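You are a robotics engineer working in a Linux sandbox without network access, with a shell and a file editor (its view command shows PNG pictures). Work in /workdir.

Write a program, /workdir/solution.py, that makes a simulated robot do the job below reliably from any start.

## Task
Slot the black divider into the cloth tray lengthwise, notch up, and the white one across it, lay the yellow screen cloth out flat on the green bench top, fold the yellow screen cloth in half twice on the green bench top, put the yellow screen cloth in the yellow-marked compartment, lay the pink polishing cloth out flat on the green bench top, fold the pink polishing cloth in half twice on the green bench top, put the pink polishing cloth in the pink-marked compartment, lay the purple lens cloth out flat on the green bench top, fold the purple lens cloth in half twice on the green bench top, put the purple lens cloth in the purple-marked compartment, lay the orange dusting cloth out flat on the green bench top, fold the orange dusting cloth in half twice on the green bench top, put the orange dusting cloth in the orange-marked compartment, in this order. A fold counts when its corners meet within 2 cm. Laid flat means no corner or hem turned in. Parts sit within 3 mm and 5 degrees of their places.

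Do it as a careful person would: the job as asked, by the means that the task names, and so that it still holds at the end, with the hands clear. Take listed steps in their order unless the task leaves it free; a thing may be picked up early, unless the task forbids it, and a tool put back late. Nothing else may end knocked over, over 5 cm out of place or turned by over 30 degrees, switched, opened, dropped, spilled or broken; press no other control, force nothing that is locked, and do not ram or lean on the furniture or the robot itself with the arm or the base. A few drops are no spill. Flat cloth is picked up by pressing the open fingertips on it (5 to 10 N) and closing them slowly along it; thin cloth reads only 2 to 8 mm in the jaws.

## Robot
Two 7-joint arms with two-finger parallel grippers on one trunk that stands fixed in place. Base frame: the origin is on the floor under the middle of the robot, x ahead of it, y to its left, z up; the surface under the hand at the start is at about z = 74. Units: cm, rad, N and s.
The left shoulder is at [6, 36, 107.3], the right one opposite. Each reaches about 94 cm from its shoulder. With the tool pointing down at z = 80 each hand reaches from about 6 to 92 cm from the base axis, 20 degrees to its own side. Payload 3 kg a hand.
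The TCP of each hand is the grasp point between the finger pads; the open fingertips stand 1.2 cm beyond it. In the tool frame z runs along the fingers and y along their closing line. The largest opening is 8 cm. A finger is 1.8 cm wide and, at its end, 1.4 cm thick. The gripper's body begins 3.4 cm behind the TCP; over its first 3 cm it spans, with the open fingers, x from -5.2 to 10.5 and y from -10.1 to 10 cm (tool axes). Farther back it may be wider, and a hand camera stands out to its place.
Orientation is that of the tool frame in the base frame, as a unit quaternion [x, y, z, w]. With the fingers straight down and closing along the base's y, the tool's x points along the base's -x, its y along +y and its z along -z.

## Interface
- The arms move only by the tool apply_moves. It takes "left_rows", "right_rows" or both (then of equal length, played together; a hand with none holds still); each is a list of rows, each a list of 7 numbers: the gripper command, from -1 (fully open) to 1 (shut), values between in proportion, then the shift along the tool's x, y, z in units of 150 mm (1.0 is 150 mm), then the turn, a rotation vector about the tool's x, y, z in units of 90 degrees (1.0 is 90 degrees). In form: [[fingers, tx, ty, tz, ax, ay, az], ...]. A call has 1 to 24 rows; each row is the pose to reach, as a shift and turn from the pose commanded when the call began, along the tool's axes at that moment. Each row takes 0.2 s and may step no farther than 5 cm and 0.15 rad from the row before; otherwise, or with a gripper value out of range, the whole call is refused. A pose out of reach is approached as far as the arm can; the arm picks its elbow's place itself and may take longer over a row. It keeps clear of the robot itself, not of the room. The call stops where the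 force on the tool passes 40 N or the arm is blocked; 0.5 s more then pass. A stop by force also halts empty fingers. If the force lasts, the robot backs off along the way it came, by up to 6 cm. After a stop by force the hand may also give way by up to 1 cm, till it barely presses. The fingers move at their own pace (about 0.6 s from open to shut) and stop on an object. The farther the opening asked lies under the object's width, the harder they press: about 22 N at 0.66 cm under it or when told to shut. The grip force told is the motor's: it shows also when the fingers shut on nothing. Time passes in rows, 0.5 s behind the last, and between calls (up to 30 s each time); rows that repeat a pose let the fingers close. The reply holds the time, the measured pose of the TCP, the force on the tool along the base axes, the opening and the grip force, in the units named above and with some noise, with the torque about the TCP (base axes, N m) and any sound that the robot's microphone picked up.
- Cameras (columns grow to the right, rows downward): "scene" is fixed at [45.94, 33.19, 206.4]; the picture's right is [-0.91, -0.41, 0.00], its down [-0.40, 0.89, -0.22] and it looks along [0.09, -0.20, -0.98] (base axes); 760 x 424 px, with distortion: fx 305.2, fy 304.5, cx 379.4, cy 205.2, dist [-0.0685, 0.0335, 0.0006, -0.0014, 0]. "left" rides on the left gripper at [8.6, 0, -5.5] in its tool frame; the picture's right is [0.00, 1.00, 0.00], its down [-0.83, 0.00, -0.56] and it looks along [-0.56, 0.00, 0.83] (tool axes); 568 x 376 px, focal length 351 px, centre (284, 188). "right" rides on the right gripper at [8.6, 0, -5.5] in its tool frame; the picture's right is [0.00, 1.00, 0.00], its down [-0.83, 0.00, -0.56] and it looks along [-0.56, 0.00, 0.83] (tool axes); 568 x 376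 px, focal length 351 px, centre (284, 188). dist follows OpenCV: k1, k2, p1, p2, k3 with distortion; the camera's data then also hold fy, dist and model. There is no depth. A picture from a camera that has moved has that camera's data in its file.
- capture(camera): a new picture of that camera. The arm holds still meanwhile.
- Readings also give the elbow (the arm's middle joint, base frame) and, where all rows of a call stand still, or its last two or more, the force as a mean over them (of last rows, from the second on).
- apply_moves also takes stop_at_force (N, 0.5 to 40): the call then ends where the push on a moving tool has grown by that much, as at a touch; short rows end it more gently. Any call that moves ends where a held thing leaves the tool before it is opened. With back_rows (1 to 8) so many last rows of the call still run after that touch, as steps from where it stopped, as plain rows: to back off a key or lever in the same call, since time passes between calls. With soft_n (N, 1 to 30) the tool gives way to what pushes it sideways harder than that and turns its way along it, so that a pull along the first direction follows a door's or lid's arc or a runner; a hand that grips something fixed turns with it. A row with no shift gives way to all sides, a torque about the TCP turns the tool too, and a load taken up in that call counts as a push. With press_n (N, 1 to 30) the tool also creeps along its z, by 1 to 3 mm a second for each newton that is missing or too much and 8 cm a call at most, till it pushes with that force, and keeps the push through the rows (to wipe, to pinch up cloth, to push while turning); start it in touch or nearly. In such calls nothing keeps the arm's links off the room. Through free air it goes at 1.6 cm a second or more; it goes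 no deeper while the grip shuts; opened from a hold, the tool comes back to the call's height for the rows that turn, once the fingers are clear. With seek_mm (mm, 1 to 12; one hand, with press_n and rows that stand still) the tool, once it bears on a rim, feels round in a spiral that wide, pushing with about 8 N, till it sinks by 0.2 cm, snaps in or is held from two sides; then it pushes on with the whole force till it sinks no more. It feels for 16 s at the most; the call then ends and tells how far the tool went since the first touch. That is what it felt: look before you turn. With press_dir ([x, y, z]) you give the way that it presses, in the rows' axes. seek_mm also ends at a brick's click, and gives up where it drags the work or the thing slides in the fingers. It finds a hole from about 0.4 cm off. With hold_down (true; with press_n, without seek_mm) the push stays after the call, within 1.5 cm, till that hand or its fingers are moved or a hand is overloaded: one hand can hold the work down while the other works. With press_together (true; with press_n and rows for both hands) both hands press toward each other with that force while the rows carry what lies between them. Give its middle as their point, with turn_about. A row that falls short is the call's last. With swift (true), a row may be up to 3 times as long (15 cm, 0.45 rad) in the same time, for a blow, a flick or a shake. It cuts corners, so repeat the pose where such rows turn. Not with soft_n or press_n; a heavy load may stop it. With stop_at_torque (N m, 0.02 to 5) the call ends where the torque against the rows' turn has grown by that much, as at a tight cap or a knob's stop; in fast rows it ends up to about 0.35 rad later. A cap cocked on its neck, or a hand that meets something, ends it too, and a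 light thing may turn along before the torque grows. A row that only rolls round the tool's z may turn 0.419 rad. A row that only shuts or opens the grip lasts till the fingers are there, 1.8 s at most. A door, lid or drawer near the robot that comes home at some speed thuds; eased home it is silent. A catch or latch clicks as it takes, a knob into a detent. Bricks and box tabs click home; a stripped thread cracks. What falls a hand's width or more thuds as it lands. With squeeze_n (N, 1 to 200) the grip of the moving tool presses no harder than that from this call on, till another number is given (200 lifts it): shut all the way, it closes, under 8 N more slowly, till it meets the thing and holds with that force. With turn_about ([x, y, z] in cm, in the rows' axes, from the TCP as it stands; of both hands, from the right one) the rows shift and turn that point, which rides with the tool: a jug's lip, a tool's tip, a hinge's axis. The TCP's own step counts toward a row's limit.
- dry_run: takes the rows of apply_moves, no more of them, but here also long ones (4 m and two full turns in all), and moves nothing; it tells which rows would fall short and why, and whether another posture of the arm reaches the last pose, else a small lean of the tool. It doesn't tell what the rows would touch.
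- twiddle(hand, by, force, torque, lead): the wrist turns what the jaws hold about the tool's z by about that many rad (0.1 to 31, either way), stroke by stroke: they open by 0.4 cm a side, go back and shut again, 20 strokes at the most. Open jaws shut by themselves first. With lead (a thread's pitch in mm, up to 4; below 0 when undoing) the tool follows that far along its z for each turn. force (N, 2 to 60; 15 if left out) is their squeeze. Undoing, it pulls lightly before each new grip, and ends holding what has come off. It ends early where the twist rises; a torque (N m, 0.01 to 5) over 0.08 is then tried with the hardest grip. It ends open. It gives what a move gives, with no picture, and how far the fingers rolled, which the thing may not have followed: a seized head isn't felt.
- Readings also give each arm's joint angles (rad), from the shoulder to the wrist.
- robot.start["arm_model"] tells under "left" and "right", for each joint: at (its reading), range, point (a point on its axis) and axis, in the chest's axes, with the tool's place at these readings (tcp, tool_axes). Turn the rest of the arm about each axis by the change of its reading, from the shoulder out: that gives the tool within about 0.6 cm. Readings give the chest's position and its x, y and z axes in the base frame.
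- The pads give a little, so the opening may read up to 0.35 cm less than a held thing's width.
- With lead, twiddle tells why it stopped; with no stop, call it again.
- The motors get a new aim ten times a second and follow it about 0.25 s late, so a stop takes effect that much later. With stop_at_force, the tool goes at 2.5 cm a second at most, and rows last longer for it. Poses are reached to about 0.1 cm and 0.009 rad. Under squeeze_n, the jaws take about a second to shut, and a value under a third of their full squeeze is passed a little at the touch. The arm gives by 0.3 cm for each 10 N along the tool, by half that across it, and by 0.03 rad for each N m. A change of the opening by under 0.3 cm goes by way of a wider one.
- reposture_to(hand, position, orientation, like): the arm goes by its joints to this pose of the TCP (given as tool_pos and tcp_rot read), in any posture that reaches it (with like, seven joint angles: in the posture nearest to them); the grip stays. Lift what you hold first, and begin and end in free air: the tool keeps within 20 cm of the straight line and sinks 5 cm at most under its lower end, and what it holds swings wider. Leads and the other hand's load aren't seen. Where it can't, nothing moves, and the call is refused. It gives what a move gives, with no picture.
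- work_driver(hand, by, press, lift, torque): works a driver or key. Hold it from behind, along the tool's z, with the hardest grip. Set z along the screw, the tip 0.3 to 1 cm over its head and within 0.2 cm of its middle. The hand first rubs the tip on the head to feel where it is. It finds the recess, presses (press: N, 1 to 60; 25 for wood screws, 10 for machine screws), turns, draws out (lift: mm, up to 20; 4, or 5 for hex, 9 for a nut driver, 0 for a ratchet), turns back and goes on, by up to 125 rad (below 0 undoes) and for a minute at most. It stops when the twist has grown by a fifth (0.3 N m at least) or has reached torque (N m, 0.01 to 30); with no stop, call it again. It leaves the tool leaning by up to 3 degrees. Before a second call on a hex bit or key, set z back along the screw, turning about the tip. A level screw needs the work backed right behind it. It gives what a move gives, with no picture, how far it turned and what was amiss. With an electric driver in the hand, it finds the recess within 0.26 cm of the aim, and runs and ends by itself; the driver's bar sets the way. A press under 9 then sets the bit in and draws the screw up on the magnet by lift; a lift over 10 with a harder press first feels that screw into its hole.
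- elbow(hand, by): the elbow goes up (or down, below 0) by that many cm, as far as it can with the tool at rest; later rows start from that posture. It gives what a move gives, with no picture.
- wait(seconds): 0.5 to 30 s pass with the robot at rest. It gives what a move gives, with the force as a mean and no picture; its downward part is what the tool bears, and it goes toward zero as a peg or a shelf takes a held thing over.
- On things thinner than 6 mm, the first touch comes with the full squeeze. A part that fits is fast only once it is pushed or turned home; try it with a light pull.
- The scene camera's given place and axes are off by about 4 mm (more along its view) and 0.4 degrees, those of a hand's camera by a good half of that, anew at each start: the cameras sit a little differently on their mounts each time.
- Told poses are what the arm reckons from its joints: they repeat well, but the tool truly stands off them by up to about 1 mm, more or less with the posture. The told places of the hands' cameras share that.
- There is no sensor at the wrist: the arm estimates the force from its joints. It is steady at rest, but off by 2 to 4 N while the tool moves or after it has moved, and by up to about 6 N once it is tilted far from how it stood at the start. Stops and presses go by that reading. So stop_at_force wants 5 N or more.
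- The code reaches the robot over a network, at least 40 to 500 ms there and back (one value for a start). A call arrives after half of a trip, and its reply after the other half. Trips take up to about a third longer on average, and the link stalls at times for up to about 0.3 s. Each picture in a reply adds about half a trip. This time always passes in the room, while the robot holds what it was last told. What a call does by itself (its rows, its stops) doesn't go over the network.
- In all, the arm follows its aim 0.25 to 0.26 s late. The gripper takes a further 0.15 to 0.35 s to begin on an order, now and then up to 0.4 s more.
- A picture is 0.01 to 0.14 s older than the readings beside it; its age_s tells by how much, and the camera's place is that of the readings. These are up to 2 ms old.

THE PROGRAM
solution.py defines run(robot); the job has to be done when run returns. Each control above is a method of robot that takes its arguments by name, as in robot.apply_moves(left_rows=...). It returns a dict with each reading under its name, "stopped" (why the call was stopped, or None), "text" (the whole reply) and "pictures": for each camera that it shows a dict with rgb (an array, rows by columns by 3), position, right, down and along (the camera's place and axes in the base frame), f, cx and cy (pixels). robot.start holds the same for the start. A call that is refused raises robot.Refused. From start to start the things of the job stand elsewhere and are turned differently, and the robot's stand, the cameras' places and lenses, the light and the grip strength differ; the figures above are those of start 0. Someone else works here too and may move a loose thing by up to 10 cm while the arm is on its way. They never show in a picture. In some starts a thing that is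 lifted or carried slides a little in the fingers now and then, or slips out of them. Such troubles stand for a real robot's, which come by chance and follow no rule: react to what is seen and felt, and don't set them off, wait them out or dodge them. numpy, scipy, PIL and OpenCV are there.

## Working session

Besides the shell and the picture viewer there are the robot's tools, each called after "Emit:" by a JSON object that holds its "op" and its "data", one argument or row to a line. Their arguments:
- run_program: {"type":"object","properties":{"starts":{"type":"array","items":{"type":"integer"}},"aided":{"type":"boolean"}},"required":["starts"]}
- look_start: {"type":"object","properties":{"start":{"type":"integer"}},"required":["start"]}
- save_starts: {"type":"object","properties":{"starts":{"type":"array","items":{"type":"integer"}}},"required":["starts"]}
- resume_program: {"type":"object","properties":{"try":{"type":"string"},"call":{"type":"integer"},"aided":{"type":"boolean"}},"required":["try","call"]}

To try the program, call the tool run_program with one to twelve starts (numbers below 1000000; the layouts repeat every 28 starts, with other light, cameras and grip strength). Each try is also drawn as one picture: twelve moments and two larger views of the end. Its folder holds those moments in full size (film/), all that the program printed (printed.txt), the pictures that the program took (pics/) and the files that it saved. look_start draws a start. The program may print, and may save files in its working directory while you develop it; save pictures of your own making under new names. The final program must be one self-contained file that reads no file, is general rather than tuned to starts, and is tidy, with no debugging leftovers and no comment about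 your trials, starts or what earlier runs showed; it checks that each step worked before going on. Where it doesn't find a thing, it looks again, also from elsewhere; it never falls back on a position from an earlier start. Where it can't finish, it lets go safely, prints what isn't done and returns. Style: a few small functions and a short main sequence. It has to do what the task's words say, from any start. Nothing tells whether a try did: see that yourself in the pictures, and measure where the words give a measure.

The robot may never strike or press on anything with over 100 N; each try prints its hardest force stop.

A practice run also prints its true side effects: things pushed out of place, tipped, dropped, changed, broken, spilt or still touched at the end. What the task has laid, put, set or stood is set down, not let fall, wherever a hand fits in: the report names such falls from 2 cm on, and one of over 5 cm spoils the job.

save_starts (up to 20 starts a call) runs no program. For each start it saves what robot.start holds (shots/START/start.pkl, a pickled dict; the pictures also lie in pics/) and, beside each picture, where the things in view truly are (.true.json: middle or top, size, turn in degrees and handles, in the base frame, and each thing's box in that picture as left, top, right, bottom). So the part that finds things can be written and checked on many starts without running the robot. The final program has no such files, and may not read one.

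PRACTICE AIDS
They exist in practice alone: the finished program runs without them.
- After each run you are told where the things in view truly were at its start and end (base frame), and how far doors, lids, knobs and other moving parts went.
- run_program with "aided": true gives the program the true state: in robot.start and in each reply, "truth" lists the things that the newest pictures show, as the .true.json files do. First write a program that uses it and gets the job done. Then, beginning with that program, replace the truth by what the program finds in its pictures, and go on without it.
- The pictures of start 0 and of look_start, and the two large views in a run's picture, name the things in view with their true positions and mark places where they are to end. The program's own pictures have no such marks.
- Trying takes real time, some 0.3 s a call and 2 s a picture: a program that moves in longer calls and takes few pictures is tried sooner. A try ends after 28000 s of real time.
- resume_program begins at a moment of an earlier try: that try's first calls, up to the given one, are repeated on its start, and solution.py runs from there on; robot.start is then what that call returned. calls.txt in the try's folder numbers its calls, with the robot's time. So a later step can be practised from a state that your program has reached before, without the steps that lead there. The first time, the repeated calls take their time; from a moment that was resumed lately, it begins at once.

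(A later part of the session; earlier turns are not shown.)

```bash
cd /workdir && cat src/5_main.py && cat src/1_core.py
```

```text
# ------------------------------------------------------------------ the job

def clear_work_area(rig, site):
    """The orange cloth comes last but lies in the way: heap it at the back of the bench."""
    for shade in DIVIDERS:
        site.stands[shade] = find_divider(rig, "right", shade, site.stand)
    find_cloth(rig, site, "orange")
    put_down(rig, pick_up(rig, site, "orange"), site.tray + [35, 65])


def do_cloth(rig, site, colour):
    NOW.update(col=colour, tag="lay")  #dbg
    outline = lay_flat(rig, site, colour)
    outline = fold_first(rig, site, colour, outline)
    outline = fold_second(rig, colour, outline)
    stow(rig, site, colour, outline)


def persist(step, rig, site, *what, tries=6):
    """Do a step, starting it afresh after each mishap."""
    for tries_left in reversed(range(TUNE("tries", tries))):
        try:
            return step(rig, site, *what)
        except Mishap as mishap:
            log("MISHAP", rig.state["t"], what, mishap)  #dbg
            set_down(rig, site)
            if not tries_left:
                raise


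def run(robot):
    rig = Rig(robot)
    steps = [(fit_divider, shade, "divider") for shade in DIVIDERS] + [(do_cloth, colour, "cloth") for colour in COLOURS]
    steps = steps[TUNE("first", 0):TUNE("steps", 6)]  #dbg
    try:
        site = Site(find_marks(rig, "right"))
        rig.rest["left"][1] += max(site.work[1], 8)
        for hand in ("right", "left"):
            calibrate(rig, hand, site.tray)
        log("MOUNT", {h: m.round(3).tolist() for h, m in rig.mount.items()})  #dbg
        persist(clear_work_area, rig, site)
        while steps:
            persist(steps[0][0], rig, site, steps[0][1])
            log("DONE", steps[0][1], rig.state["t"])  #dbg
            steps.pop(0)
        rig.move({hand: [rig.rest[hand]] for hand in SIDE})
    except Mishap as mishap:
        print(f"Stopped because {mishap}. Not done:", ", ".join(f"the {name} {kind}" for _, name, kind in steps))
"""Slot two dividers into a tray, then lay out, fold and stow four cloths.

Lengths are in cm and angles in degrees, in the robot's base frame.
"""
import re
from contextlib import suppress

import cv2
import numpy as np
from scipy.ndimage import distance_transform_edt, map_coordinates
from scipy.optimize import least_squares
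from scipy.spatial.transform import Rotation

SIDE = {"left": 1, "right": -1}
OTHER = {"left": "right", "right": "left"}
SHOULDER = {"left": np.array([6.0, 36.0]), "right": np.array([6.0, -36.0])}
CAMERA_PLACE = np.array([8.6, 0.0, -5.5])
CAMERA_AXIS = np.array([-0.56, 0.0, 0.83])
BENCH_Z = 74.0
TOUCH_Z = BENCH_Z + 1.2
TRAY_FLOOR_Z = BENCH_Z + 0.4
TRAY_RIM_Z = BENCH_Z + 4.0
COLOURS = ("yellow", "pink", "purple", "orange")


class Mishap(Exception):
    """A step did not go as planned."""


# ---------------------------------------------------------------- geometry

def norm(v):
    return np.linalg.norm(v, axis=-1)


def unit(v):
    return v / np.maximum(norm(v), 1e-9)[..., None]


def heading(v):
    return np.degrees(np.arctan2(v[1], v[0]))


def towards(angle):
    return np.array([np.cos(np.radians(angle)), np.sin(np.radians(angle))])


def wrap(angle, span=360):
    return (angle + span / 2) % span - span / 2


def turned(points, angle):
    """Points (2D or 3D) turned about the vertical."""
    size = np.shape(points)[-1]
    return points @ Rotation.from_euler("z", -angle, degrees=True).as_matrix()[:size, :size]


# ------------------------------------------------------------------ motion

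def tool_axes(yaw, pitch=0.0, roll=0.0):
    """Fingers down, camera facing along yaw; pitch swings the fingers forward."""
    return Rotation.from_euler("ZYX", [yaw, -pitch, roll], degrees=True).as_matrix() * [-1, 1, -1]


def tool_angles(axes):
    return Rotation.from_matrix(axes * [-1, 1, -1]).as_euler("ZYX", degrees=True) * [1, -1, 1]


def pose(xy=(None, None), z=None, yaw=None, pitch=None, roll=None, gap=None):
    """A waypoint of a hand; whatever is left out stays as it is."""
    return np.array([xy[0], xy[1], z, yaw, pitch, roll, gap], float)


def view_pose(target, distance, yaw, pitch):
    """The waypoint at which a hand's camera looks at a 3D point."""
    place = target - tool_axes(yaw, pitch) @ (CAMERA_PLACE + distance * CAMERA_AXIS)
    return pose(place, place[2], yaw, pitch, 0)


def bearing(hand, xy):
    return heading(xy - SHOULDER[hand])


def reach(hand, xy):
    return norm(xy - SHOULDER[hand])


def easy_yaw(hand, xy, yaw, span=360):
    """The yaw, give or take whole spans, nearest the middle of the wrist's range."""
    middle = bearing(hand, xy[:2]) - 45 * SIDE[hand]
    return middle + wrap(yaw - middle, span)


class Rig:
    """The robot, moved by waypoints in the base frame."""

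    def __init__(self, robot):
        self.robot = robot
        self.state = robot.start
        self.aim = {hand: self.measured(hand) for hand in SIDE}
        self.mount = {hand: np.zeros(6) for hand in SIDE}
        if len(robot.start.get("pictures") or {}) < 3: robot.start["pictures"] = {h: dict(rgb=np.ones((99, 200, 3)) * FINGER_TINT) for h in SIDE}  #dbg
        self.cast = {hand: colour_cast(robot.start["pictures"][hand]) for hand in SIDE}
        self.rest = {"left": pose((58, 26), 106, -60, 0, 0, 8), "right": pose((44, -60), 106, 60, 0, 0, 8)}

    def place(self, hand):
        return np.array(self.state[hand + "_tool_pos"], float)

    def axes(self, hand):
        return Rotation.from_quat(self.state[hand + "_tcp_rot"]).as_matrix()

    def width(self, hand):
        return self.state[hand + "_width"]

    def holds(self, hand):
        return self.aim[hand][6] < 0.1 and self.width(hand) > 0.11

    def measured(self, hand):
        place = self.place(hand)
        yaw, pitch, roll = tool_angles(self.axes(hand))
        return pose(place, place[2], easy_yaw(hand, place, yaw), pitch, roll, self.width(hand))

    def look(self, hand):
        picture = remounted(self.robot.capture(camera=hand)["pictures"][hand], self.mount[hand])
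        return dict(picture, rgb=np.uint8(np.clip(picture["rgb"] / self.cast[hand] + 0.5, 0, 255)))

    def raise_elbows(self):
        """Bring back an elbow that has drifted to the side; the hands must be in free air.

        The left elbow is kept leaning inward, away from the wall beside it.
        """
        for hand, lean, play in (("left", 0.17, 0.24), ("right", -0.05, 0.2)):
            joints, place = self.state[hand + "_joint angles"], self.measured(hand)
            if abs(joints[2] - lean) > play and place[4] < 35:
                swing, twist = SIDE[hand] * np.radians([-bearing(hand, place[:2]), place[3] - bearing(hand, place[:2])])
                upright = [swing - lean, joints[1], lean, joints[3], 0, joints[5], twist]
                before = self.state["t"]  #dbg
                with suppress(self.robot.Refused):
                    self.state = self.robot.reposture_to(hand=hand, position=place[:3].tolist(), like=[*map(float, upright)],
                                                         orientation=list(self.state[hand + "_tcp_rot"]))
                log("   elbow", before, self.state["t"] - before, hand, joints[:3], self.state[hand + "_joint angles"][:3], norm(self.place(hand) - place[:3]), self.state["stopped"])  #dbg

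    def move(self, ways, pace=4.7, hold=0, smooth=False, **options):
        """Take each hand through its waypoints, in step with the other.

        Returns whether a touch that was asked for ended the move. A knock is a Mishap;
        after a stop without force, the move goes on.
        """
        legs = max(len(way) for way in ways.values())
        paths = np.array([[self.aim[hand]] + way + [pose()] * (legs - len(way)) for hand, way in ways.items()])
        for leg in range(legs):
            paths[:, leg + 1] = np.where(np.isnan(paths[:, leg + 1]), paths[:, leg], paths[:, leg + 1])
        for attempt in range(5):
            paths[:, 0, :6] = [self.measured(hand)[:6] for hand in ways]
            stopped, leg = self.follow(dict(zip(ways, paths)), row_moments(paths, pace, hold, smooth), options)
            if not stopped:
                return False
            if "force" in stopped:
                break
            paths = paths[:, min(leg + (attempt > 1 and "reach" in stopped), paths.shape[1] - 2):]
        if "reach" in stopped or "force" in stopped and "stop_at_force" in options:
            return "force" in stopped
        raise Mishap(stopped)

    def follow(self, paths, moments, options):
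        """Play the rows of some paths; returns why and on which leg they were stopped, if so."""
        for first in range(0, len(moments), 24):
            part = moments[first:first + 24]
            tracks = {hand: np.array([np.interp(part, range(len(path)), column) for column in path.T]).T
                      for hand, path in paths.items()}
            rows = {hand + "_rows": [self.row(hand, point) for point in track] for hand, track in tracks.items()}
            try:
                self.state = self.robot.apply_moves(**rows, **options)
            except self.robot.Refused as refusal:
                self.stay(*paths)
                raise Mishap(f"a move was refused: {refusal}") from None
            trace(self, tracks, options)  #dbg
            stopped, short = self.state["stopped"], re.search("out of reach.*", self.state["text"])
            if short and len(paths) == 2 and not stopped:  # such a row ends a call of both hands
                stopped = short[0]
            found = re.search(r"rows? (\d+)", stopped or "")
            last = min(int(found[1]), len(part)) - 1 if found else -1
            self.aim.update({hand: track[last] for hand, track in tracks.items()})
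            if stopped:
                self.stay(*paths)
                return stopped, int(np.ceil(part[last])) - 1
            if first + 24 < len(moments) and any(norm(self.place(hand) - self.aim[hand][:3]) > 0.25 for hand in paths):
                return "a hand falls short", int(part[-1])
        return None, None

    def feel_down(self, hand):
        """Lower a hand slowly till it touches; returns its height. A stop as it sets off is the joints' friction."""
        start, down = self.place(hand)[2], {hand: [pose(z=TOUCH_Z - 0.4)]}
        self.move(down, pace=0.08, stop_at_force=5)
        if self.place(hand)[2] > start - 0.15:
            log("   false touch", self.state["t"], hand, start, self.place(hand))  #dbg
            self.move({hand: [pose(z=start - 0.3)]}, pace=0.08)
            self.move(down, pace=0.08, stop_at_force=5)
        return self.place(hand)[2]

    def feel_in(self, hand):
        """Press what the shut hand holds on a rim and feel round till it sinks."""
        self.state = self.robot.apply_moves(**{hand + "_rows": [[1, 0, 0, 0, 0, 0, 0]] * 2}, press_n=10, seek_mm=4)
        log("   seek", self.state["t"], self.place(hand), self.state["stopped"], [l for l in self.state["text"].split("\n") if "seek" in l or "felt" in l or "sank" in l])  #dbg
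        self.stay(hand)

    def stay(self, *hands):
        for hand in hands:
            self.aim[hand][:6] = self.measured(hand)[:6]

    def row(self, hand, point):
        axes = self.axes(hand)
        shift = (point[:3] - self.place(hand)) @ axes / 15
        turn = Rotation.from_matrix(axes.T @ tool_axes(*point[3:6])).as_rotvec(degrees=True) / 90
        return [float(value) for value in (np.clip(1 - point[6] / 4, -1, 1), *shift, *turn)]


def row_moments(paths, pace, hold, smooth):
    """Where along the paths' legs the rows fall, so that no row steps too far."""
    step = np.abs(np.diff(paths, axis=1))
    turn = np.hypot(step[..., 3] + step[..., 5], step[..., 4])
    rows = np.maximum(np.maximum(norm(step[..., :3]) / pace, turn / 8).max(axis=0), 1)
    marks = np.append(0, np.cumsum(rows if smooth else np.ceil(rows)))
    share = np.linspace(0, 1, int(np.ceil(marks[-1] * (1.5 if smooth else 1))) + 1)[1:]
    if smooth:
        share = share ** 2 * (3 - 2 * share)
    return np.interp(np.append(share, [1] * hold) * marks[-1], marks, range(len(marks)))
```

```bash
cd /workdir && sed -n 305,452p src/4_cloth.py
```

```text
            yaw = np.interp(share, [0, 0.6], [start[hand][3], facing(hand)])
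            ways[hand].append(pose(place, place[2], yaw, start[hand][4] * (1 - share) + pitch * share, 0))
    rig.move(ways, pace=4.2)


def hand_over(rig, holder):
    taker = OTHER[holder]
    level_hands(rig, holder, min(norm(rig.place(holder) - rig.place(taker)) - 0.5, 13), HANG_Z - 9, 45)
    check_grip(rig, taker)
    away = HANG_AXIS + [0, 24 * SIDE[holder]]
    rig.move({holder: [pose(gap=8), pose(), pose(), pose(away), pose(z=HANG_Z - 20, yaw=approach_yaw(holder), pitch=60)],
              taker: [pose(), pose(), pose(), pose(z=HANG_Z - 4), pose(HANG_AXIS, HANG_Z, facing(taker) - 30, 0)]})


def swing_round(rig, spots, onward, run, rise):
    """Bring the hands to a step from their spots, keeping the cloth between them stretched."""
    start = {hand: rig.measured(hand) for hand in SIDE}
    spans = [norm(both["left"][:2] - both["right"][:2]) for both in (start, spots)]
    ways = {hand: [] for hand in SIDE}
    for share in np.linspace(0, 1, 5)[1:]:
        now = {hand: start[hand] + share * (spot + [*(run * onward), rise, 0, 0, 0, 0] - start[hand])
               for hand, spot in spots.items()}
        middle = (now["left"][:2] + now["right"][:2]) / 2
        for hand, spot in now.items():
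            ways[hand].append(pose(middle + np.interp(share, [0, 1], spans) / 2 * unit(spot[:2] - middle), *spot[2:6]))
    rig.move(ways, smooth=True, hold=3)
    check_grip(rig, *SIDE)


def lay_down(rig, place, span, ahead, low=0.6):
    """Draw a cloth that hangs between the hands backward onto the bench, and let go of it at a place."""
    spots, onward = abreast(place, span, ahead), -towards(ahead)
    run = place[0] - 63
    swing_round(rig, spots, onward, run, 28)
    corners(rig, "hanging"); log("   F", rig.state["left_force"], rig.state["right_force"])  #dbg
    carry(rig, spots, onward, [(run, 24.5), (run + 4, 21), (-4, 2.8), (0, low)], pace=2.5)
    carry(rig, spots, onward, [(gap / 2 - 0.5, low, gap) for gap in (1, 2, 3, 4, 4, 4)] + [(2, 2, 4, 4), (2, 6, 4, 10)], pace=1.2)


def hang_up(rig, holder):
    """Bring one hand to where cloths are turned, and the other to where it can watch them."""
    viewer = OTHER[holder]
    rig.move({holder: [pose(), pose(HANG_AXIS, HANG_Z, facing(holder) - 40)],
              viewer: [pose((55, 42 * SIDE[viewer]), 104, approach_yaw(viewer), 0), pose((55, 30 * SIDE[viewer]), pitch=55)]})


def change_hands(rig, holder, shape):
    """Try to pass a hanging cloth on by its lowest corner; returns the hand that then holds it."""
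    spot, bulk = corner_hold(shape)
    side = min(bulk, key=lambda side: max(bulk[side], 2.5) + (turn_for(holder, side) / 75) ** 2)
    if not take_hanging(rig, holder, spot, side):
        return holder
    hand_over(rig, holder)
    return OTHER[holder]


def unhook(rig, site, colour):
    """Take off a cloth that has caught on an open finger of the right hand."""
    hang_up(rig, "right")
    for _ in range(3):
        if change_hands(rig, "right", hanging_shape(rig, "right", colour)[0]) == "left":
            rig.move({"right": [rig.rest["right"]]}, pace=2)
            return put_down(rig, "left", site.work + 6 * LEFTWARD)


def open_in_air(rig, site, colour):
    """Regrip till the cloth hangs by a corner, take a far hem too and lay it down with one fold left in it."""
    holder = "left"
    hang_up(rig, holder)
    for _ in range(7):
        rig.raise_elbows()
        shape, margin = hanging_shape(rig, holder, colour)
        log("  hang", holder, "t", rig.state["t"], "low", shape[:, 2].min().round(1), "margin", margin)  #dbg
        if shape[:, 2].min() > -1.15 * CLOTH_SIDE:
            holder = change_hands(rig, holder, shape)
        elif take_hanging(rig, holder, *min(hem_holds(shape, margin), key=lambda hold: abs(turn_for(holder, hold[1])))):
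            span = norm(rig.place("left") - rig.place("right")) + 0.5
            level_hands(rig, holder, span, HANG_Z - 17, 15)
            return lay_down(rig, site.work + [-4.5, 2], span, 18 * SIDE[holder], 1)
    raise Mishap("the cloth would not open")


# --------------------------------------------------- flattening and folding

def survey(rig, site, colour):
    """Outline of the cloth in the work area, seen from above."""
    rig.move({"left": [pose(z=BENCH_Z + 14, gap=8), view_pose(np.append(site.work, BENCH_Z), 45, -90, -28)],
              "right": [pose(rig.place("right")[:2] - 8 * LEFTWARD, BENCH_Z + 14, gap=8),
                        pose(site.work - [5, 34], BENCH_Z + 22, 45, 0, 0)]})
    rig.raise_elbows()
    picture = rig.look("left")
    outline, bench = site.note_cloths(picture).get(colour), see_spread(picture, "green")
    site.edge = np.percentile(bench[np.abs(bench[:, 1] - site.work[1]) < 20, 0], 0.3)
    log("   edge", site.edge)  #dbg
    keep_survey(rig, picture, outline, site.work)  #dbg
    if outline is None or middle_of(outline)[1] < site.work[1] - 20:
        unhook(rig, site, colour)
        raise Mishap(f"the {colour} cloth did not stay in the work area")
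    return outline


def misshape(outline, width, length):
    """How far, at worst, an outline is from a full rectangle of a size."""
    box = see_rectangle(outline)
    sides = norm(box - np.roll(box, -1, axis=0))
    blunt = max(-depth_in(outline, corner) for corner in box)
    ragged = max(abs(depth_in(np.float32(box), xy)) for xy in outline)
    log("  shape", sides, "blunt %.2f ragged %.2f" % (blunt, ragged))  #dbg
    return max(blunt, ragged, *0.6 * np.abs(np.sort(sides) - [width, width, length, length]))


def far_hem(site, outline):
    """Left and right corner of a straight, square hem on the far side of an outline, or None."""
    found = []
    tips = see_corners(outline)
    for right, ahead, back in tips:
        for left, on, behind in tips:
            along = heading(left - right)
            bends = np.array([heading(ahead), heading(-behind), heading(back) - 90, heading(on) - 90]) - along
            awkward = max(0, abs(wrap(along - 95)) - 40) + 20 * max(0, reach("left", left) - 78, reach("right", right) - 78)
            awkward += 40 * (min(site.room_at(left + 2.4 * towards(along - 135)), site.room_at(right + 2.4 * towards(along - 45))) < 3.3)
            found.append((abs(norm(left - right) - CLOTH_SIDE + 0.5) + np.abs(wrap(bends)).sum() / 12 + awkward / 4, left, right))
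    flaw, left, right = min(found, key=lambda hem: hem[0], default=(np.inf,) * 3)
    log("  hem flaw", np.round(flaw, 1), left, right)  #dbg
    return (left, right) if flaw < 11 else None


def lay_by_hem(rig, site, left, right):
    """Lift a cloth by both corners of its far hem, pull that hem taut and draw the cloth out flat."""
    middle, ahead = (left + right) / 2, heading(right - left) + 90
    inward = -towards(ahead)
    if not take_corners(rig, {"left": left, "right": right}, inward):
        spots = abreast(middle, norm(right - left) - 2, ahead)
        return carry(rig, spots, inward, [(3, 2), (1, 0.8), (0, 0.8, 3), (0, 0.8), (0, 0.8), (0, 5)], pace=1.2)
    span = norm(rig.place("left") - rig.place("right"))
    carry(rig, abreast(middle, span, ahead), inward, [(7, 7), (9, CLOTH_SIDE + 3)], pace=3)
    carry(rig, abreast(middle, CLOTH_SIDE + 1, ahead), inward, [(9, CLOTH_SIDE + 3)], pace=0.1, stop_at_force=5)
    log("   taut", span, norm(rig.place("left") - rig.place("right")), rig.state["left_force"], rig.state["right_force"], (rig.state["stopped"] or "")[:60])  #dbg
    lay_down(rig, site.work - [CLOTH_SIDE / 2, 0], norm(rig.place("left") - rig.place("right")) - TUNE("ease", 0.9), 0)


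def smooth_out(rig, site, colour, outline):
    """Wipe out the corners of a spread cloth, two opposite ones at a time; returns its new outline.

    The last diagonal stays a little stretched, which sets back the layer that will lie inside the second fold.
    """
    box = see_rectangle(outline)
    for left, right, pull in ((3, 1, 0), (0, 2, TUNE("pull", 0.3))):
```

```bash
cd /workdir && cat src/9_dbg.py dev/ed.py dev/v.sh dev/flow.sh; ls dev; cat dev/r16.py dev/setup32.py; cat dev/m5.py
```

```text
import pickle, traceback
np.set_printoptions(precision=2, suppress=True, linewidth=220, legacy='1.25')
NOW = dict(col='orange', shade='black', tag='', tune={}); REC = []; VIEWS = []
def log(*a):
    with open('log.txt', 'a') as f: print(*[round(float(x), 2) if isinstance(x, (float, np.floating)) else x for x in a], file=f)
def TUNE(k, v): return NOW['tune'].get(k, v)
def truth(rig, key, field='centre'):
    for t in rig.state.get('truth', []):
        if t['name'].startswith(key) and field in t: return t
def tc(rig): return truth(rig, NOW['col'], 'own_corners')
def trace(rig, tracks, options):
    s = rig.state
    miss = {h: float(norm(rig.place(h) - t[-1, :3])) for h, t in tracks.items()}
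    with open('trace.txt', 'a') as f:
        print(s['t'], *[f"{h[0]} {rig.measured(h)} F{np.array(s[h+'_force'])} q{np.array(s[h+'_joint angles'])}" for h in tracks], options, s['stopped'] or '', file=f)
    if not options and not s['stopped'] and (max(miss.values()) > 0.6): log('   !!', s['t'], *[round(m, 1) for m in miss.values()], [l[:5] + l[l.find(':'):][:110] for l in s['text'].split('\n') if 'short' in l])
    for l in s['text'].split('\n'):
        if 'sound' in l.lower() or 'heard' in l.lower(): log('   SOUND', s['t'], l[:100])
def thing(rig, hand, tag):
    t = truth(rig, NOW['shade']); y = truth(rig, 'cloth tray')
    log('   ', tag, rig.state['t'], rig.place(hand), 'F', np.array(rig.state[hand + '_force']), t and (t['centre'], t.get('yaw'), t.get('tilt')), y and y['centre'][:2])
def divider_error(rig, hand, shade, middle, angle):
    NOW['shade'] = shade; t = truth(rig, shade)
    log('divider', shade, hand, middle, angle, t and turned(middle - t['centre'][:2], -t['yaw']))
def grips(rig, hands):
    t = tc(rig); out = []
    for h in hands:
        d = (np.array(t['own_corners']) - rig.place(h)) @ rig.axes(h) if t else np.zeros((1, 3))
        out += [rig.width(h), rig.state[h + '_grasp_force'], d[np.argmin(norm(d))].round(1)]
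    log('   grips', *out)
def corners(rig, tag):
    t = tc(rig)
    if t: log('   corners', tag, t['own_corners'])
def aim_error(rig, hand, p, turn):
    t = tc(rig)
    if t:
        c = np.array(t['own_corners']); log('   aim turn', round(turn), 'corner', ((c - p) @ rig.axes(hand))[np.argmin(norm(c - p))].round(1), 'drops', np.sort(HANG_Z - c[:, 2]))
def small(p): return dict(p, rgb=cv2.imencode('.png', p['rgb'])[1])
def keep_view(rig, holder, picture, turn):
    t = tc(rig)
    with open('views.pkl', 'ab') as f: pickle.dump(dict(pic=small(picture), turn=turn, holder=holder, col=NOW['col'], t=rig.state['t'], corners=t and t['own_corners']), f)
def spread_of(t):
    c = np.array(t['own_corners']); return np.sort(norm(c[:, None] - c)[np.triu_indices(4, 1)]).round(1)
def keep_survey(rig, picture, outline, work):
    t = tc(rig)
    with open('rec.pkl', 'ab') as f: pickle.dump(dict(pic=small(picture), truth=t, col=NOW['col'], tag=NOW['tag'], W=work, t=rig.state['t']), f)
    log(' survey', NOW['col'], NOW['tag'], 't', rig.state['t'], 'area', outline is not None and round(cv2.contourArea(outline)), t and (t['lies_open'], t['top_z']), t and spread_of(t))


N = [0]
def shot(rig, hand, name):
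    p = rig.look(hand); N[0] += 1; im = p['rgb'][::-1, ::-1, ::-1][:280, 24:544] if not TUNE('zoom', 0) else cv2.resize(p['rgb'][::-1, ::-1, ::-1][:150, 144:424], (520, 280))
    cv2.imwrite(f'x_{N[0]:02d}{hand[0]}{name}.png', cv2.resize(np.clip(im * (110 / im.mean()), 0, 255).astype(np.uint8), None, fx=.55, fy=.55, interpolation=cv2.INTER_AREA))
_run = run
def run(robot):
    try: _run(robot)
    except Exception: log(traceback.format_exc())

def rel(rig, tag, origin, along):
    t = tc(rig)
    if t: log('   rel', tag, turned(np.array(t['own_corners'])[NOW.get('order', [0, 1, 2, 3])] - [*origin, 74], -heading(along)).round(1).tolist(), spread_of(t)[-1])
def keep_close(rig, picture, near, inward):
    with open('close.pkl', 'ab') as f: pickle.dump(dict(pic=small(picture), truth=tc(rig), col=NOW['col'], order=NOW.get('order'), near=near, inward=inward, t=rig.state['t']), f)

def side_shot(rig, hand, target, yaw, pitch, dist):
    rig.move({hand: [view_pose(target, dist, yaw, pitch)]}); shot(rig, hand, 'side')

def film(rig, target=None, yaw=0, pitch=0, dist=48, hand='left'):
    if not TUNE('film', 0): return
    if target is not None: rig.move({hand: [view_pose(target, dist, yaw, pitch)]})
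    N[0] += 1; im = rig.look(hand)['rgb'][::-1, ::-1, ::-1][110:266, 179:389]
    cv2.imwrite(f'x_{N[0]:02d}film.png', cv2.resize(np.clip(im * (110 / im.mean()), 0, 255).astype(np.uint8), None, fx=4/3, fy=4/3))

def order(rig, box):
    t = tc(rig)
    if t:
        c = np.array(t['own_corners']); k = np.argsort(norm(c[:, :2] - box[2]))
        NOW['order'] = sorted(k[:2], key=lambda i: c[i, 2]) + sorted(k[2:], key=lambda i: -c[i, 2])

def allc(rig, tag):
    t = tc(rig)
    if t: log('   ', tag, rig.width('right'), ((np.array(t['own_corners'])[NOW.get('order', [0, 1, 2, 3])] - rig.place('right')) @ rig.axes('right')).round(1).tolist())
import re
C,V,T,L,M,D=['/workdir/src/'+n+'.py' for n in ('1_core','2_vision','3_tray','4_cloth','5_main','9_dbg')]
def sub(f,a,b,n=1):
    s=open(f).read(); assert a in s,(f,a); open(f,'w').write(s.replace(a,b) if n==0 else s.replace(a,b,n))
def func(f,name,new):
    s=open(f).read(); m=re.search(r'^def '+name+r'\(.*?(?=^\n\n|\Z)',s,re.S|re.M); assert m,name
    open(f,'w').write(s[:m.start()]+new.lstrip('\n')+s[m.end()+(0 if new else 2):])
#!/bin/bash
# dev/v.sh setupNN rN "dict(...)"
cd /workdir; (cat dev/$1.py dev/$2.py; echo "V = $3") > dev/m2.py; bash dev/build.sh dev/m2.py
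#!/bin/bash
cd /workdir; for d in runs/$1*; do echo -n "== ${d#*start}: "; grep -E "^  hang |MISHAP|DONE|survey|hem flaw|shape|Error|SOUND.*thud" $d/log.txt | sed -E 's/ +/ /g; s/ hang (.)[a-z]* t [0-9.]+ low -([0-9]+).*/\1\2/; s/ hem flaw ([0-9.inf]+).*/h\1/; s/ survey [a-z]+ ([a-z0-9]+) t ([0-9]+)[.0-9]* area ([0-9False]+).* ([0-9.]+) ?\]$/ \1@\2 a\3 d\4/; s/ survey [a-z]+ ([a-z0-9]+) t ([0-9]+)[.0-9]* area ([0-9False]+).*/ \1@\2 a\3/; s/ shape .* blunt ([-0-9.]+) ragged ([0-9.]+)/b\1r\2/; s/\(.([a-z]+).,\)//' | cut -c1-70 | tr '\n' ' '; echo; done
airlays.py
base0.py
both.sh
build.sh
cam.py
cl0.py
cl1.py
cl2.py
clear.py
clf.py
clf2.py
cloth_tow.py
e1.py
e2.py
e3.py
e4.py
e5.py
ed.py
f2.py
fk.py
flatfail.py
flow.sh
gather.py
grid.sh
hemstat.py
kin.py
last.sh
lastn.sh
ld.py
m1.py
m2.py
m3.py
m4.py
m5.py
m6.py
mks.py
mock.py
mont.py
old_tray.py
ovl.py
p1.py
q1.py
r10.py
r11.py
r12.py
r13.py
r14.py
r15.py
r16.py
r17.py
r18.py
r19.py
r2.py
r3.py
r4.py
r5.py
r6.py
r7.py
r8.py
r9.py
setup32.py
setup57.py
setupR.py
shear.py
showclose.py
showcorn.py
showhang.py
showrec.py
src_old
stops.sh
sum.sh
t1.py
t2.py
t9.py
tab.json
touch.py
tr.py
trial.py
two.sh
v.sh
vis0.py
x.py
x3.py
zoom.py
zoomrec.py
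def run(robot):
  try:
    rig, site = setup(robot); colour = 'yellow'; NOW['tune'].update(V)
    site.edge = 23.1; outline = see_cloth(rig.look('left'), colour); NOW['tag'] = 'lay'
    if V.get('iron'): outline = smooth_out(rig, site, colour, outline); misshape(outline, 25, 25)
    if cv2.contourArea(outline) > 450:
        outline = fold_first(rig, site, colour, outline)
        if V.get('feel1'):
            rig.move({"left": [pose(site.work + 22 * LEFTWARD, BENCH_Z + 30, pitch=0)]})
            layers_missing(rig, see_rectangle(outline, STRIP_ANGLE), 1)
    outline = fold_second(rig, colour, outline)
    if V.get('laps'): rig.move({"left": [pose(site.work + 22 * LEFTWARD, BENCH_Z + 30, pitch=0)]})
    for lap in V.get('laps', []):
        NOW['tune']['lap'] = lap; layers_missing(rig, see_rectangle(outline, STRIP_ANGLE), 1)
    stow(rig, site, colour, outline)
  except Exception: log(traceback.format_exc()[-300:])
def setup(robot, colour='yellow', off=0):
    rig = Rig(robot); NOW['col'] = colour
    rig.mount = {h: np.array(m) for h, m in {'left': [-0.014, -0.12, 0.048, -0.215, 0.088, 0.006], 'right': [0.286, -0.242, -0.017, 0.093, -0.191, 0.006]}.items()}
    rig.rest["left"][1] += 7
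    return rig, Site(dict(zip(COLOURS, np.array([45, -31 + off]) + np.array([[-8.7, 8.2], [8.7, 8.2], [-8.7, -8.2], [8.7, -8.2]]))))
NOW['tune'].update(first=2, steps=6, tries=2, f1=1.3, f2=2, lays=8)
LIMIT = 620
_lay = lay_flat
def lay_flat(rig, site, colour):
    if rig.state['t'] > LIMIT - 250: raise Exception('time')
    return _lay(rig, site, colour)
_sv = survey
def survey(rig, *a):
    if rig.state['t'] > LIMIT - 120: raise Exception('time')
    return _sv(rig, *a)
```

```bash
cd /workdir && sed -n 272,306p src/4_cloth.py; cat src/2_vision.py
```

```text
def turn_for(holder, side):
    """How far the holder must turn to show a side of the cloth to the other hand."""
    return wrap(approach_yaw(OTHER[holder]) + 180 - side)


def take_hanging(rig, holder, spot, side):
    """Close the free hand, held level, on a spot of the hanging cloth."""
    taker, turn = OTHER[holder], turn_for(holder, side)
    xy, z = HANG_AXIS + turned(spot[:2], turn), HANG_Z + spot[2]
    yaw = approach_yaw(taker)
    back = pose(xy - 10 * towards(yaw), z - 1, yaw, 85, 0, 6)
    rig.move({holder: [pose(yaw=facing(holder) + turn)], taker: [back]}, smooth=True, hold=6)
    aim_error(rig, taker, np.append(xy, z), turn)  #dbg
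    for deeper in (0, 2):
        rig.move({taker: [pose(xy - 4 * towards(yaw), gap=6), pose(xy + deeper * towards(yaw), z + deeper / 2),
                          pose(), pose(gap=3), pose(gap=0)]}, pace=2, hold=3)
        grips(rig, [taker])  #dbg
        if rig.holds(taker):
            return True
    rig.move({taker: [pose(gap=8), back]})
    return False


def level_hands(rig, holder, span, z, pitch):
    """Swing the two grips side by side."""
    taker = OTHER[holder]
    start = {hand: rig.measured(hand) for hand in SIDE}
    middle, apart = (rig.place(holder) + rig.place(taker)) / 2, rig.place(holder) - rig.place(taker)
    ways = {holder: [], taker: []}
    for share in (0.25, 0.5, 0.75, 1):
        half = unit(unit(apart) * (1 - share) + [0, SIDE[holder] * share, 0]) * (norm(apart) * (1 - share) + span * share) / 2
        for hand, sign in ((holder, 1), (taker, -1)):
            place = middle * (1 - share) + np.append(HANG_AXIS, z) * share + sign * half
            yaw = np.interp(share, [0, 0.6], [start[hand][3], facing(hand)])
            ways[hand].append(pose(place, place[2], yaw, start[hand][4] * (1 - share) + pitch * share, 0))
# ------------------------------------------------------------------ vision

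# Lowest hue, highest hue and lowest saturation.
TINTS = {"yellow": (42, 80, 0.45), "pink": (305, 358, 0.22), "purple": (238, 290, 0.25),
         "orange": (5, 28.5, 0.42), "green": (130, 190, 0.3), "brown": (28.5, 48, 0.27)}
FINGER_TINT = np.array([0.94, 1.025, 1.035])


def colour_cast(picture):
    """A hand camera's gain in each colour, from the grey roots of the open fingers."""
    roots = np.float32(picture["rgb"])[-15:, np.r_[45:85, -85:-45]]
    gain = np.median(roots, axis=(0, 1)) / FINGER_TINT
    return gain / gain.mean()


def remounted(picture, error):
    """The picture with its camera shifted and turned by an error given in the camera's axes."""
    axes = np.array([picture["right"], picture["down"], picture["along"]], float)
    right, down, along = Rotation.from_rotvec(error[3:], degrees=True).as_matrix() @ axes
    return dict(picture, position=picture["position"] + error[:3] @ axes, right=right, down=down, along=along)


def project(picture, points):
    """Pixels at which 3D points show."""
    seen = (points - picture["position"]) @ np.array([picture["right"], picture["down"], picture["along"]]).T
    return picture["f"] * seen[:, :2] / np.maximum(seen[:, 2:], 1e-3) + [picture["cx"] - 0.5, picture["cy"] - 0.5]


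def rays(picture, pixels):
    slope = (np.reshape(pixels, (-1, 2)) - [picture["cx"] - 0.5, picture["cy"] - 0.5]) / picture["f"]
    return slope @ np.array([picture["right"], picture["down"]]) + picture["along"]


def on_level(picture, pixels, z):
    """Where pixels lie on the level plane at height z."""
    ray, eye = rays(picture, pixels), picture["position"]
    return np.float32(eye[:2] + ray[:, :2] * (z - eye[2]) / np.minimum(ray[:, 2:], -1e-3))


def hsv(picture):
    return cv2.split(cv2.cvtColor(cv2.GaussianBlur(np.float32(picture["rgb"]) / 255, (0, 0), 0.8), cv2.COLOR_RGB2HSV))


def tint_mask(picture, colour, against_grey=False):
    low, high, pale = TINTS[colour]
    if against_grey:
        cast = np.median(picture["rgb"], axis=(0, 1))
        picture = dict(picture, rgb=picture["rgb"] / cast * cast.mean())
        low, high, pale = low - 6, high + 8, 0.2
    hue, saturation, value = hsv(picture)
    return np.uint8((hue > low) & (hue < high) & (saturation > pale) & (saturation * value > 0.03))


def square(size):
    return np.ones((size, size), np.uint8)


def contours(mask, mode=cv2.RETR_EXTERNAL):
    return [c for c in cv2.findContours(mask, mode, cv2.CHAIN_APPROX_NONE)[0] if len(c) > 40]


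def middle_of(outline):
    moments = cv2.moments(np.float32(outline))
    return np.array([moments["m10"], moments["m01"]]) / moments["m00"]


def see_marks(picture):
    """Middles of the tray's coloured frames that show whole, by colour."""
    marks = {}
    for colour in COLOURS:
        for contour in contours(tint_mask(picture, colour), cv2.RETR_LIST):
            outline = on_level(picture, contour, TRAY_FLOOR_Z)
            area, box = cv2.contourArea(outline), np.prod(cv2.minAreaRect(outline)[1])
            if cv2.contourArea(contour, oriented=True) > 0 and 85 < area < 135 and area > 0.93 * box:
                marks[colour] = middle_of(outline)
    return marks


def see_bars(picture, shade, top_z):
    """Black or white bars standing over the bench, each as (middle, direction, length) of its top edge."""
    _, saturation, value = hsv(picture)
    green = tint_mask(picture, "green")
    if not green.any():
        return []
    ground = green | tint_mask(picture, "brown")
    bright = value > 0.7 * np.median(value[green > 0])
    bars = []
    for contour in contours(cv2.morphologyEx(np.uint8((saturation < 0.27) & (bright == (shade == "white"))),
                                             cv2.MORPH_OPEN, square(3))):
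        blob = cv2.drawContours(np.zeros_like(green), [contour], 0, 1, -1)
        around = cv2.dilate(blob, square(11)) > cv2.dilate(blob, square(7))
        outline = on_level(picture, contour, top_z)
        _, size, angle = cv2.minAreaRect(outline)
        if max(size) < 12 or min(size) > 7 or ground[around].mean() < 0.55:
            continue
        angle += 90 * (size[0] < size[1])
        along, across = turned(outline - picture["position"][:2], -angle).T
        far = np.percentile(across, 90 if across.mean() > 0 else 10)
        middle = [(along.min() + along.max()) / 2, far - 0.15 * np.sign(far)]
        bars.append((picture["position"][:2] + turned(middle, angle), angle, np.ptp(along)))
    return bars


def see_cloth(picture, colour, z=BENCH_Z + 0.15):
    """Outline of a cloth that lies at height z, or None."""
    core = cv2.morphologyEx(tint_mask(picture, colour), cv2.MORPH_OPEN, square(3))
    solid = cv2.erode(core, square(21))
    outlines = [on_level(picture, contour, z) for contour in contours(core)
                if (cv2.drawContours(np.zeros_like(core), [contour], 0, 1, -1) & solid).any()]
    outlines = [outline for outline in outlines if 25 < cv2.contourArea(outline) < 900]
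    return max(outlines, key=cv2.contourArea, default=None)


def see_spread(picture, colour):
    """The places on the bench's level at which a colour shows."""
    mask = cv2.morphologyEx(tint_mask(picture, colour), cv2.MORPH_OPEN, square(5))
    return on_level(picture, np.argwhere(mask)[:, ::-1], BENCH_Z)


def see_rumples(picture, outline, z):
    """How strongly the brightness changes inside an outline, as it does at ridges and stray hems."""
    grid = middle_of(outline) + np.mgrid[-14:14:0.1, -14:14:0.1].reshape(2, -1).T
    pixels = np.float32(project(picture, np.column_stack([grid, np.full(len(grid), z)]))).reshape(280, 280, 2)
    value = cv2.GaussianBlur(cv2.remap(hsv(picture)[2], pixels, None, cv2.INTER_LINEAR), (0, 0), 1.5)
    inside = cv2.fillPoly(np.zeros((280, 280), np.uint8), [np.int32((outline - grid[0]) * 10)[:, ::-1].copy()], 1)
    change = np.hypot(*np.gradient(np.log(value + 0.01), 0.1)) * (distance_transform_edt(inside) > 17)
    return np.sort(change, axis=None)[-100]


def colours_along(picture, places, z):
    """The colours that show at a row of places, about height z."""
    points = np.array([[*xy, z + rise] for rise in (-0.3, 0, 0.3) for xy in places])
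    pixels = np.float32(project(picture, points)).reshape(3, -1, 2)
    return cv2.remap(np.float32(picture["rgb"]), pixels, None, cv2.INTER_LINEAR, borderMode=cv2.BORDER_REPLICATE).mean(axis=0)


def see_notch(picture, middle, angle, z):
    """Where a bar's face is cut through at height z, or None."""
    along = np.arange(-8, 8, 0.04)
    face = colours_along(picture, middle + along[:, None] * towards(angle), z)
    before, after = np.roll(face, 16, axis=0), np.roll(face, -16, axis=0)
    narrowness = norm(face - (before + after) / 2) - norm(before - after)
    peak = narrowness.argmax()
    contrast = norm(face - (before + after)[peak] / 2) * (np.abs(along - along[peak]) < 0.64)
    log("   notch", narrowness[peak], along[peak])  #dbg
    return middle + along[contrast > contrast.max() / 2].mean() * towards(angle) if narrowness[peak] > 18 else None


def see_dark_line(picture, place, angle, z):
    """Where a black bar, seen from above, crosses a line through a place. Its sharp edge tells it from its shadow."""
    run = np.arange(-13, 13, 0.04)
    value = colours_along(picture, place + run[:, None] * towards(angle), z).max(axis=1)
    fall = (np.roll(value, 4) - np.roll(value, -4)) * (np.abs(run - run[value.argmin()]) < 1.2)
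    edge = np.abs(fall).argmax()
    return place + (run[edge] + 0.22 * np.sign(fall[edge])) * towards(angle) if value.min() < 0.65 * np.median(value) else None


def see_corners(outline):
    """Sharp outward corners of an outline, each as (tip, one edge's direction, the other's)."""
    ring = outline if cv2.contourArea(outline, oriented=True) > 0 else outline[::-1]
    ring = np.vstack([ring, ring[:1]])
    run = np.append(0, np.cumsum(norm(np.diff(ring, axis=0))))
    ring = np.column_stack([np.interp(np.arange(0, run[-1], 0.1), run, column) for column in ring.T])
    ahead = unit(np.roll(ring, -35, axis=0) - np.roll(ring, -6, axis=0))
    behind = unit(np.roll(ring, 35, axis=0) - np.roll(ring, 6, axis=0))
    chord = unit(np.roll(ring, -20, axis=0) - np.roll(ring, 20, axis=0))
    bulge = np.sum((ring - np.roll(ring, 20, axis=0)) * turned(chord, -90), axis=1)
    peaks = (bulge > 0.8) & (bulge == np.max([np.roll(bulge, shift) for shift in range(-15, 16)], axis=0))
    return list(zip(ring[peaks], ahead[peaks], behind[peaks]))


def see_rectangle(outline, ahead=0):
    """Corners of the four-sided fit to an outline, looking ahead: near left, near right, far right, far left."""
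    middle, _, angle = cv2.minAreaRect(outline)
    facings = ahead + wrap(angle - ahead, 90) + np.array([90, 180, 270, 0])
    points = np.column_stack([outline - middle, np.ones(len(outline))])
    lines = np.array([[*towards(side), -np.max(points[:, :2] @ towards(side))] for side in facings])
    for _ in range(3):
        depths = -points @ lines.T
        clear = np.sort(depths)[:, 1] > 1.5
        for index, side in enumerate(facings):
            out, along = turned(points[clear & (depths.argmin(axis=1) == index), :2], -side).T
            if len(out) > 20:
                slope, offset = np.polyfit(along, out, 1)
                lines[index] = np.append(turned([1, -slope], side), -offset) / np.hypot(1, slope)
    meets = np.cross(lines, np.roll(lines, -1, axis=0))
    return middle + meets[:, :2] / meets[:, 2:]
```

```bash
cd /workdir && cat src/3_tray.py; cat dev/t2.py
```

```text
# ------------------------------------------------------- tray and dividers

# Length, direction in the tray and height of the notch's middle over the lower edge.
DIVIDERS = {"black": (34.2, 0, 2.7), "white": (32.2, 90, 0.7)}
DIVIDER_HEIGHT = 3.4
STAND_Z = BENCH_Z + 0.8
GRIP_HEIGHT = 2.2
GRIP_OFFSET = 2.2


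def look_at(rig, hand, xy, turn=0, distance=50):
    """Picture of a place on the bench, from as nearly above as the arm reaches."""
    xy = np.array(xy, float)
    pitch = np.interp(reach(hand, xy), [45, 85], [-25, 8])
    view = view_pose(np.append(xy, BENCH_Z), distance, bearing(hand, xy) + turn, pitch)
    rig.move({hand: [view], OTHER[hand]: [rig.rest[OTHER[hand]]]})
    rig.raise_elbows()
    return rig.look(hand)


def tray_pose(marks):
    """Middle of the tray and the direction of its long side."""
    corners = np.array(list(marks.values()))
    spokes = sorted(corners - corners.mean(axis=0), key=heading)
    sides = spokes[0] + spokes[1], spokes[1] + spokes[2]
    long_side, short_side = sorted(sides, key=norm, reverse=True)
    angle = heading(long_side)
    return corners.mean(axis=0), angle + wrap(heading(short_side) - angle, 90) / 2


class Site:
    """Where things on the bench were last seen."""

    def __init__(self, marks):
        self.marks = marks
        self.stands = {}
        self.cloths = {}
        self.edge = None
        self.right_edge = self.tray[1] - 24

    @property
    def tray(self):
        return tray_pose(self.marks)[0]

    @property
    def stand(self):
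        return np.mean([middle for middle, _ in self.stands.values()] or [self.tray + [24, 25]], axis=0)

    @property
    def work(self):
        """Middle of the free patch of bench beside the tray."""
        return np.array([48, max(self.tray[1] + 38, 0)])

    def note_cloths(self, picture):
        """Keep and return the outlines of the cloths that a picture shows on the bench."""
        seen = {colour: see_cloth(picture, colour) for colour in COLOURS}
        self.cloths = {colour: outline for colour, outline in seen.items()
                       if outline is not None and middle_of(outline)[1] > self.right_edge}
        return self.cloths

    def room_at(self, xy):
        """How far a place is from the walls and bars that a finger must not come down on."""
        run = np.linspace(-17, 17, 35)[:, None]
        tray, angle = tray_pose(self.marks)
        walls = [(tray + offset * towards(side + 90), side) for side in (angle, angle + 90) for offset in (-17, 0, 17)]
        return min(norm(middle + run * towards(side) - xy).min() for middle, side in walls + list(self.stands.values()))


def find_marks(rig, hand, known=None):
    """All four marks of the tray. Once their pattern is known, seeing some of them is enough."""
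    guess = tray_pose(known)[0] if known else (45, -30)
    places = [guess, (45, -42), (45, -18), (58, -30)]
    for attempt in range(8):
        seen = see_marks(look_at(rig, hand, places.pop(0), (0, 20, -20)[attempt % 3] - 20 * (hand == "left")))
        log("   marks", seen)  #dbg
        if len(seen) == len(COLOURS):
            return seen
        if known and seen:
            before, now = (np.array([marks[colour] for colour in seen]) for marks in (known, seen))
            angle = heading(now[-1] - now[0]) - heading(before[-1] - before[0])
            return {colour: now.mean(axis=0) + turned(xy - before.mean(axis=0), angle) for colour, xy in known.items()}
        places.insert(0 if seen else len(places), np.mean(list(seen.values()), axis=0) if seen else guess)
    raise Mishap("the tray was not found")


def calibrate(rig, hand, tray):
    """Find how the hand's camera really sits, from the tray's marks seen from several sides."""
    pictures = [look_at(rig, hand, tray, turn, distance) for turn, distance in ((50, 52), (0, 42), (-50, 52))]
    sights = [(picture, COLOURS.index(colour), project(picture, np.array([[*xy, TRAY_FLOOR_Z]])))
              for picture in pictures for colour, xy in see_marks(picture).items()]

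    def misfit(unknown):
        marks = np.column_stack([tray + unknown[6:].reshape(4, 2), [TRAY_FLOOR_Z] * 4])
        misses = [project(remounted(picture, unknown[:6]), marks[[mark]]) - pixel for picture, mark, pixel in sights]
        return np.append(misses, 1.5 * unknown[:6])

    rig.mount[hand] = rig.mount[hand] + least_squares(misfit, np.zeros(14)).x[:6]
    fit = least_squares(misfit, np.zeros(14)); log("calib", hand, len(sights), fit.x[:6], "rms", fit.fun[:-6].std().round(2), "tray", tray + fit.x[6:].reshape(4, 2).mean(0))  #dbg


def find_divider(rig, hand, shade, guess):
    """Middle and direction of a divider in its stand, with its notch the right way up."""
    length, _, notch_height = DIVIDERS[shade]
    for place in (guess, (68, -20), (68, 5), (55, -5)):
        picture = look_at(rig, hand, place, -bearing(hand, np.array(place)) / 2)
        for closer in range(4):
            bars = [bar for bar in see_bars(picture, shade, STAND_Z + DIVIDER_HEIGHT) if bar[2] < length + 2]
            log("   bars", shade, bars)  #dbg
            if not bars:
                break
            middle, angle, seen = max(bars, key=lambda bar: bar[2])
            if closer and seen > length / 2 and norm(middle - place) < 3:
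                notch = see_notch(picture, middle, angle, STAND_Z + notch_height)
                if notch is not None:
                    return notch, angle
            place = middle
            rig.move({hand: [view_pose(np.append(place, STAND_Z + 3), 33 + closer, wrap(angle + 90, 180), 2 * closer)]})
            picture = rig.look(hand)
    raise Mishap(f"the {shade} divider was not found")


def divider_grip(hand, middle, angle):
    """Where and at what yaw a hand holds a divider, clear of the notch."""
    facing = bearing(hand, middle) - 20 * SIDE[hand]
    yaw = facing + wrap(angle - facing, 180)
    return middle - GRIP_OFFSET * towards(yaw), yaw


def take_divider(rig, hand, middle, angle, floor_z):
    xy, yaw = divider_grip(hand, middle, angle)
    rig.move({hand: [pose(xy - 3 * unit(xy - SHOULDER[hand]), BENCH_Z + 14, yaw, 0, 0, 3), pose(xy, floor_z + 5.5)]})
    if not rig.move({hand: [pose(z=floor_z + GRIP_HEIGHT)]}, stop_at_force=8):
        rig.move({hand: [pose(gap=1), pose(gap=0)]}, hold=1)
    rig.move({hand: [pose(z=floor_z + GRIP_HEIGHT + 2), pose(z=TRAY_RIM_Z + 6)]}, pace=2)
    log("  took", rig.width(hand))  #dbg


def lower_divider(rig, hand, middle, angle, floor_z):
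    """Lower a divider to a floor, jiggling and feeling it into the slots that it meets; tells whether it got there."""
    xy, yaw = divider_grip(hand, middle, angle)
    home = floor_z + GRIP_HEIGHT
    rig.move({hand: [pose(xy, home + 7.5, yaw, 0, 0), pose(z=home + 5)]}, pace=3.5)
    if not rig.holds(hand):
        raise Mishap("the divider is not in the fingers")
    jiggle = [pose(xy + turned([0.3, 0.12] * towards(45 * step), yaw), home + 3.9 - 0.04 * step) for step in range(36)]
    if rig.move({hand: [pose(z=home + 4)] + jiggle + [pose(xy), pose(z=home - 0.1)]}, pace=0.3, stop_at_force=8):
        rig.move({hand: [pose(xy + (rig.place(hand)[:2] - xy) @ towards(yaw) * towards(yaw))]})
    thing(rig, hand, "down")  #dbg
    height = np.inf
    while home + 0.5 < rig.place(hand)[2] < height - 0.3:
        height = rig.place(hand)[2]
        rig.feel_in(hand)
        thing(rig, hand, "sought")  #dbg
    if rig.place(hand)[2] < home + 0.5:
        return True
    rig.move({hand: [pose(z=home + 9)]}, pace=1)
    return False


def press_home(rig, hand):
    """Let go of a divider, press on its top edge and check its height."""
    top = TRAY_FLOOR_Z + DIVIDER_HEIGHT + TOUCH_Z - BENCH_Z
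    rig.move({hand: [pose(gap=2), pose(), pose(z=top + 1.2), pose(), pose(gap=0)]}, pace=2)
    touched = rig.move({hand: [pose(z=top - 0.6)]}, pace=0.2, stop_at_force=7)
    height = rig.place(hand)[2] - top
    thing(rig, hand, f"pressed {touched} {height:.2f}")  #dbg
    rig.move({hand: [pose(z=top + 8), pose(gap=8)]})
    if not touched or abs(height) > 0.2:
        raise Mishap("a divider does not stand on the tray's floor")


def slot_in(rig, site, hand, shade):
    """Set the divider that a hand holds into the tray; if it will not go in, put it back in its stand."""
    for _ in range(4):
        tray, angle = tray_pose(site.marks)
        log("  tray", tray, angle)  #dbg
        if lower_divider(rig, hand, tray, angle + DIVIDERS[shade][1], TRAY_FLOOR_Z):
            return press_home(rig, hand)
        site.marks = find_marks(rig, hand, site.marks)
    if lower_divider(rig, hand, *site.stands[shade], STAND_Z):
        rig.move({hand: [pose(gap=3), pose(), pose(), pose(z=BENCH_Z + 14)]})
    raise Mishap(f"the {shade} divider would not go in")


def beside_slots(rig, site):
    """Middle and direction of the black divider if an end of it has missed its slot, else None."""
    site.marks = find_marks(rig, "right", site.marks)
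    picture, (tray, angle) = rig.look("right"), tray_pose(site.marks)
    slots = [tray + run * towards(angle) for run in (-15, 15)]
    ends = [see_dark_line(picture, slot, angle + 90, TRAY_FLOOR_Z + DIVIDER_HEIGHT / 2) for slot in slots]
    if any(end is None for end in ends):
        raise Mishap("the black divider does not show in the tray")
    log("  seat", turned(np.subtract(ends, slots), -angle)[:, 1])  #dbg
    return (np.mean(ends, axis=0), heading(ends[1] - ends[0])) if norm(np.subtract(ends, slots)).max() > 0.4 else None


def fit_divider(rig, site, shade):
    """Take a divider from its stand to its slots. The white one only goes down if both are in place."""
    hand = min(SIDE, key=lambda hand: max(reach(hand, site.stands[shade][0]), reach(hand, site.tray)))
    site.marks = find_marks(rig, hand, site.marks)
    site.stands[shade] = find_divider(rig, hand, shade, site.stands[shade][0])
    divider_error(rig, hand, shade, *site.stands[shade])  #dbg
    take_divider(rig, hand, *site.stands[shade], STAND_Z)
    for _ in range(5):
        slot_in(rig, site, hand, shade)
        hand, astray = "right", shade == "black" and beside_slots(rig, site)
        if not astray:
            return
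        take_divider(rig, hand, *astray, TRAY_FLOOR_Z)
    slot_in(rig, site, hand, shade)


exec(open('/workdir/dev/mock.py').read())
def box(x0,x1,y0,y1):
    c=np.array([[x0,y0],[x1,y0],[x1,y1],[x0,y1],[x0,y0]]); return np.float32(np.vstack([np.linspace(c[i],c[i+1],100) for i in range(4)]))
def rb(c,l,w,a): return np.float32(c+turned(box(0,l,0,w),a))
shot=lambda *a:0; keep_survey=lambda *a:0; leaves_layer=lambda *a:False; corner_near=lambda r,h,c,b,i:b[i]
for off in (-10,0,10):
  for col in ('purple',) if off else COLOURS:
    print('off',off,col); rig=Rig(Mock()); tray=np.array([45,-31.+off]); marks=dict(zip(COLOURS,tray+np.array([[-8.7,8.2],[8.7,8.2],[-8.7,-8.2],[8.7,-8.2]])))
    site=Site(marks); site.edge=23; rig.rest['left'][1]+=site.work[1]; see_marks=lambda p: marks
    W=site.work; T=np.array([20,max(W[1]-7,7)]); O=[rb(T,25,12.8,STRIP_ANGLE)]+[rb(T,12.8,12.8,STRIP_ANGLE)]*3+[rb(marks[col]-6.4,12.8,12.8,0)]
    see_cloth=lambda p,c,*a: O.pop(0) if len(O)>1 else O[0]
    rig.move({"left": [view_pose(np.append(W, BENCH_Z), 45, -90, -28)],"right": [pose(site.work - [5, 34], BENCH_Z + 22, 45, 0, 0)]}); rig.raise_elbows()
    o=fold_first(rig,site,col,rb(W-12.5,25,25,0)); o=fold_second(rig,col,o); stow(rig,site,col,o); print(rig.state['t'])
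```

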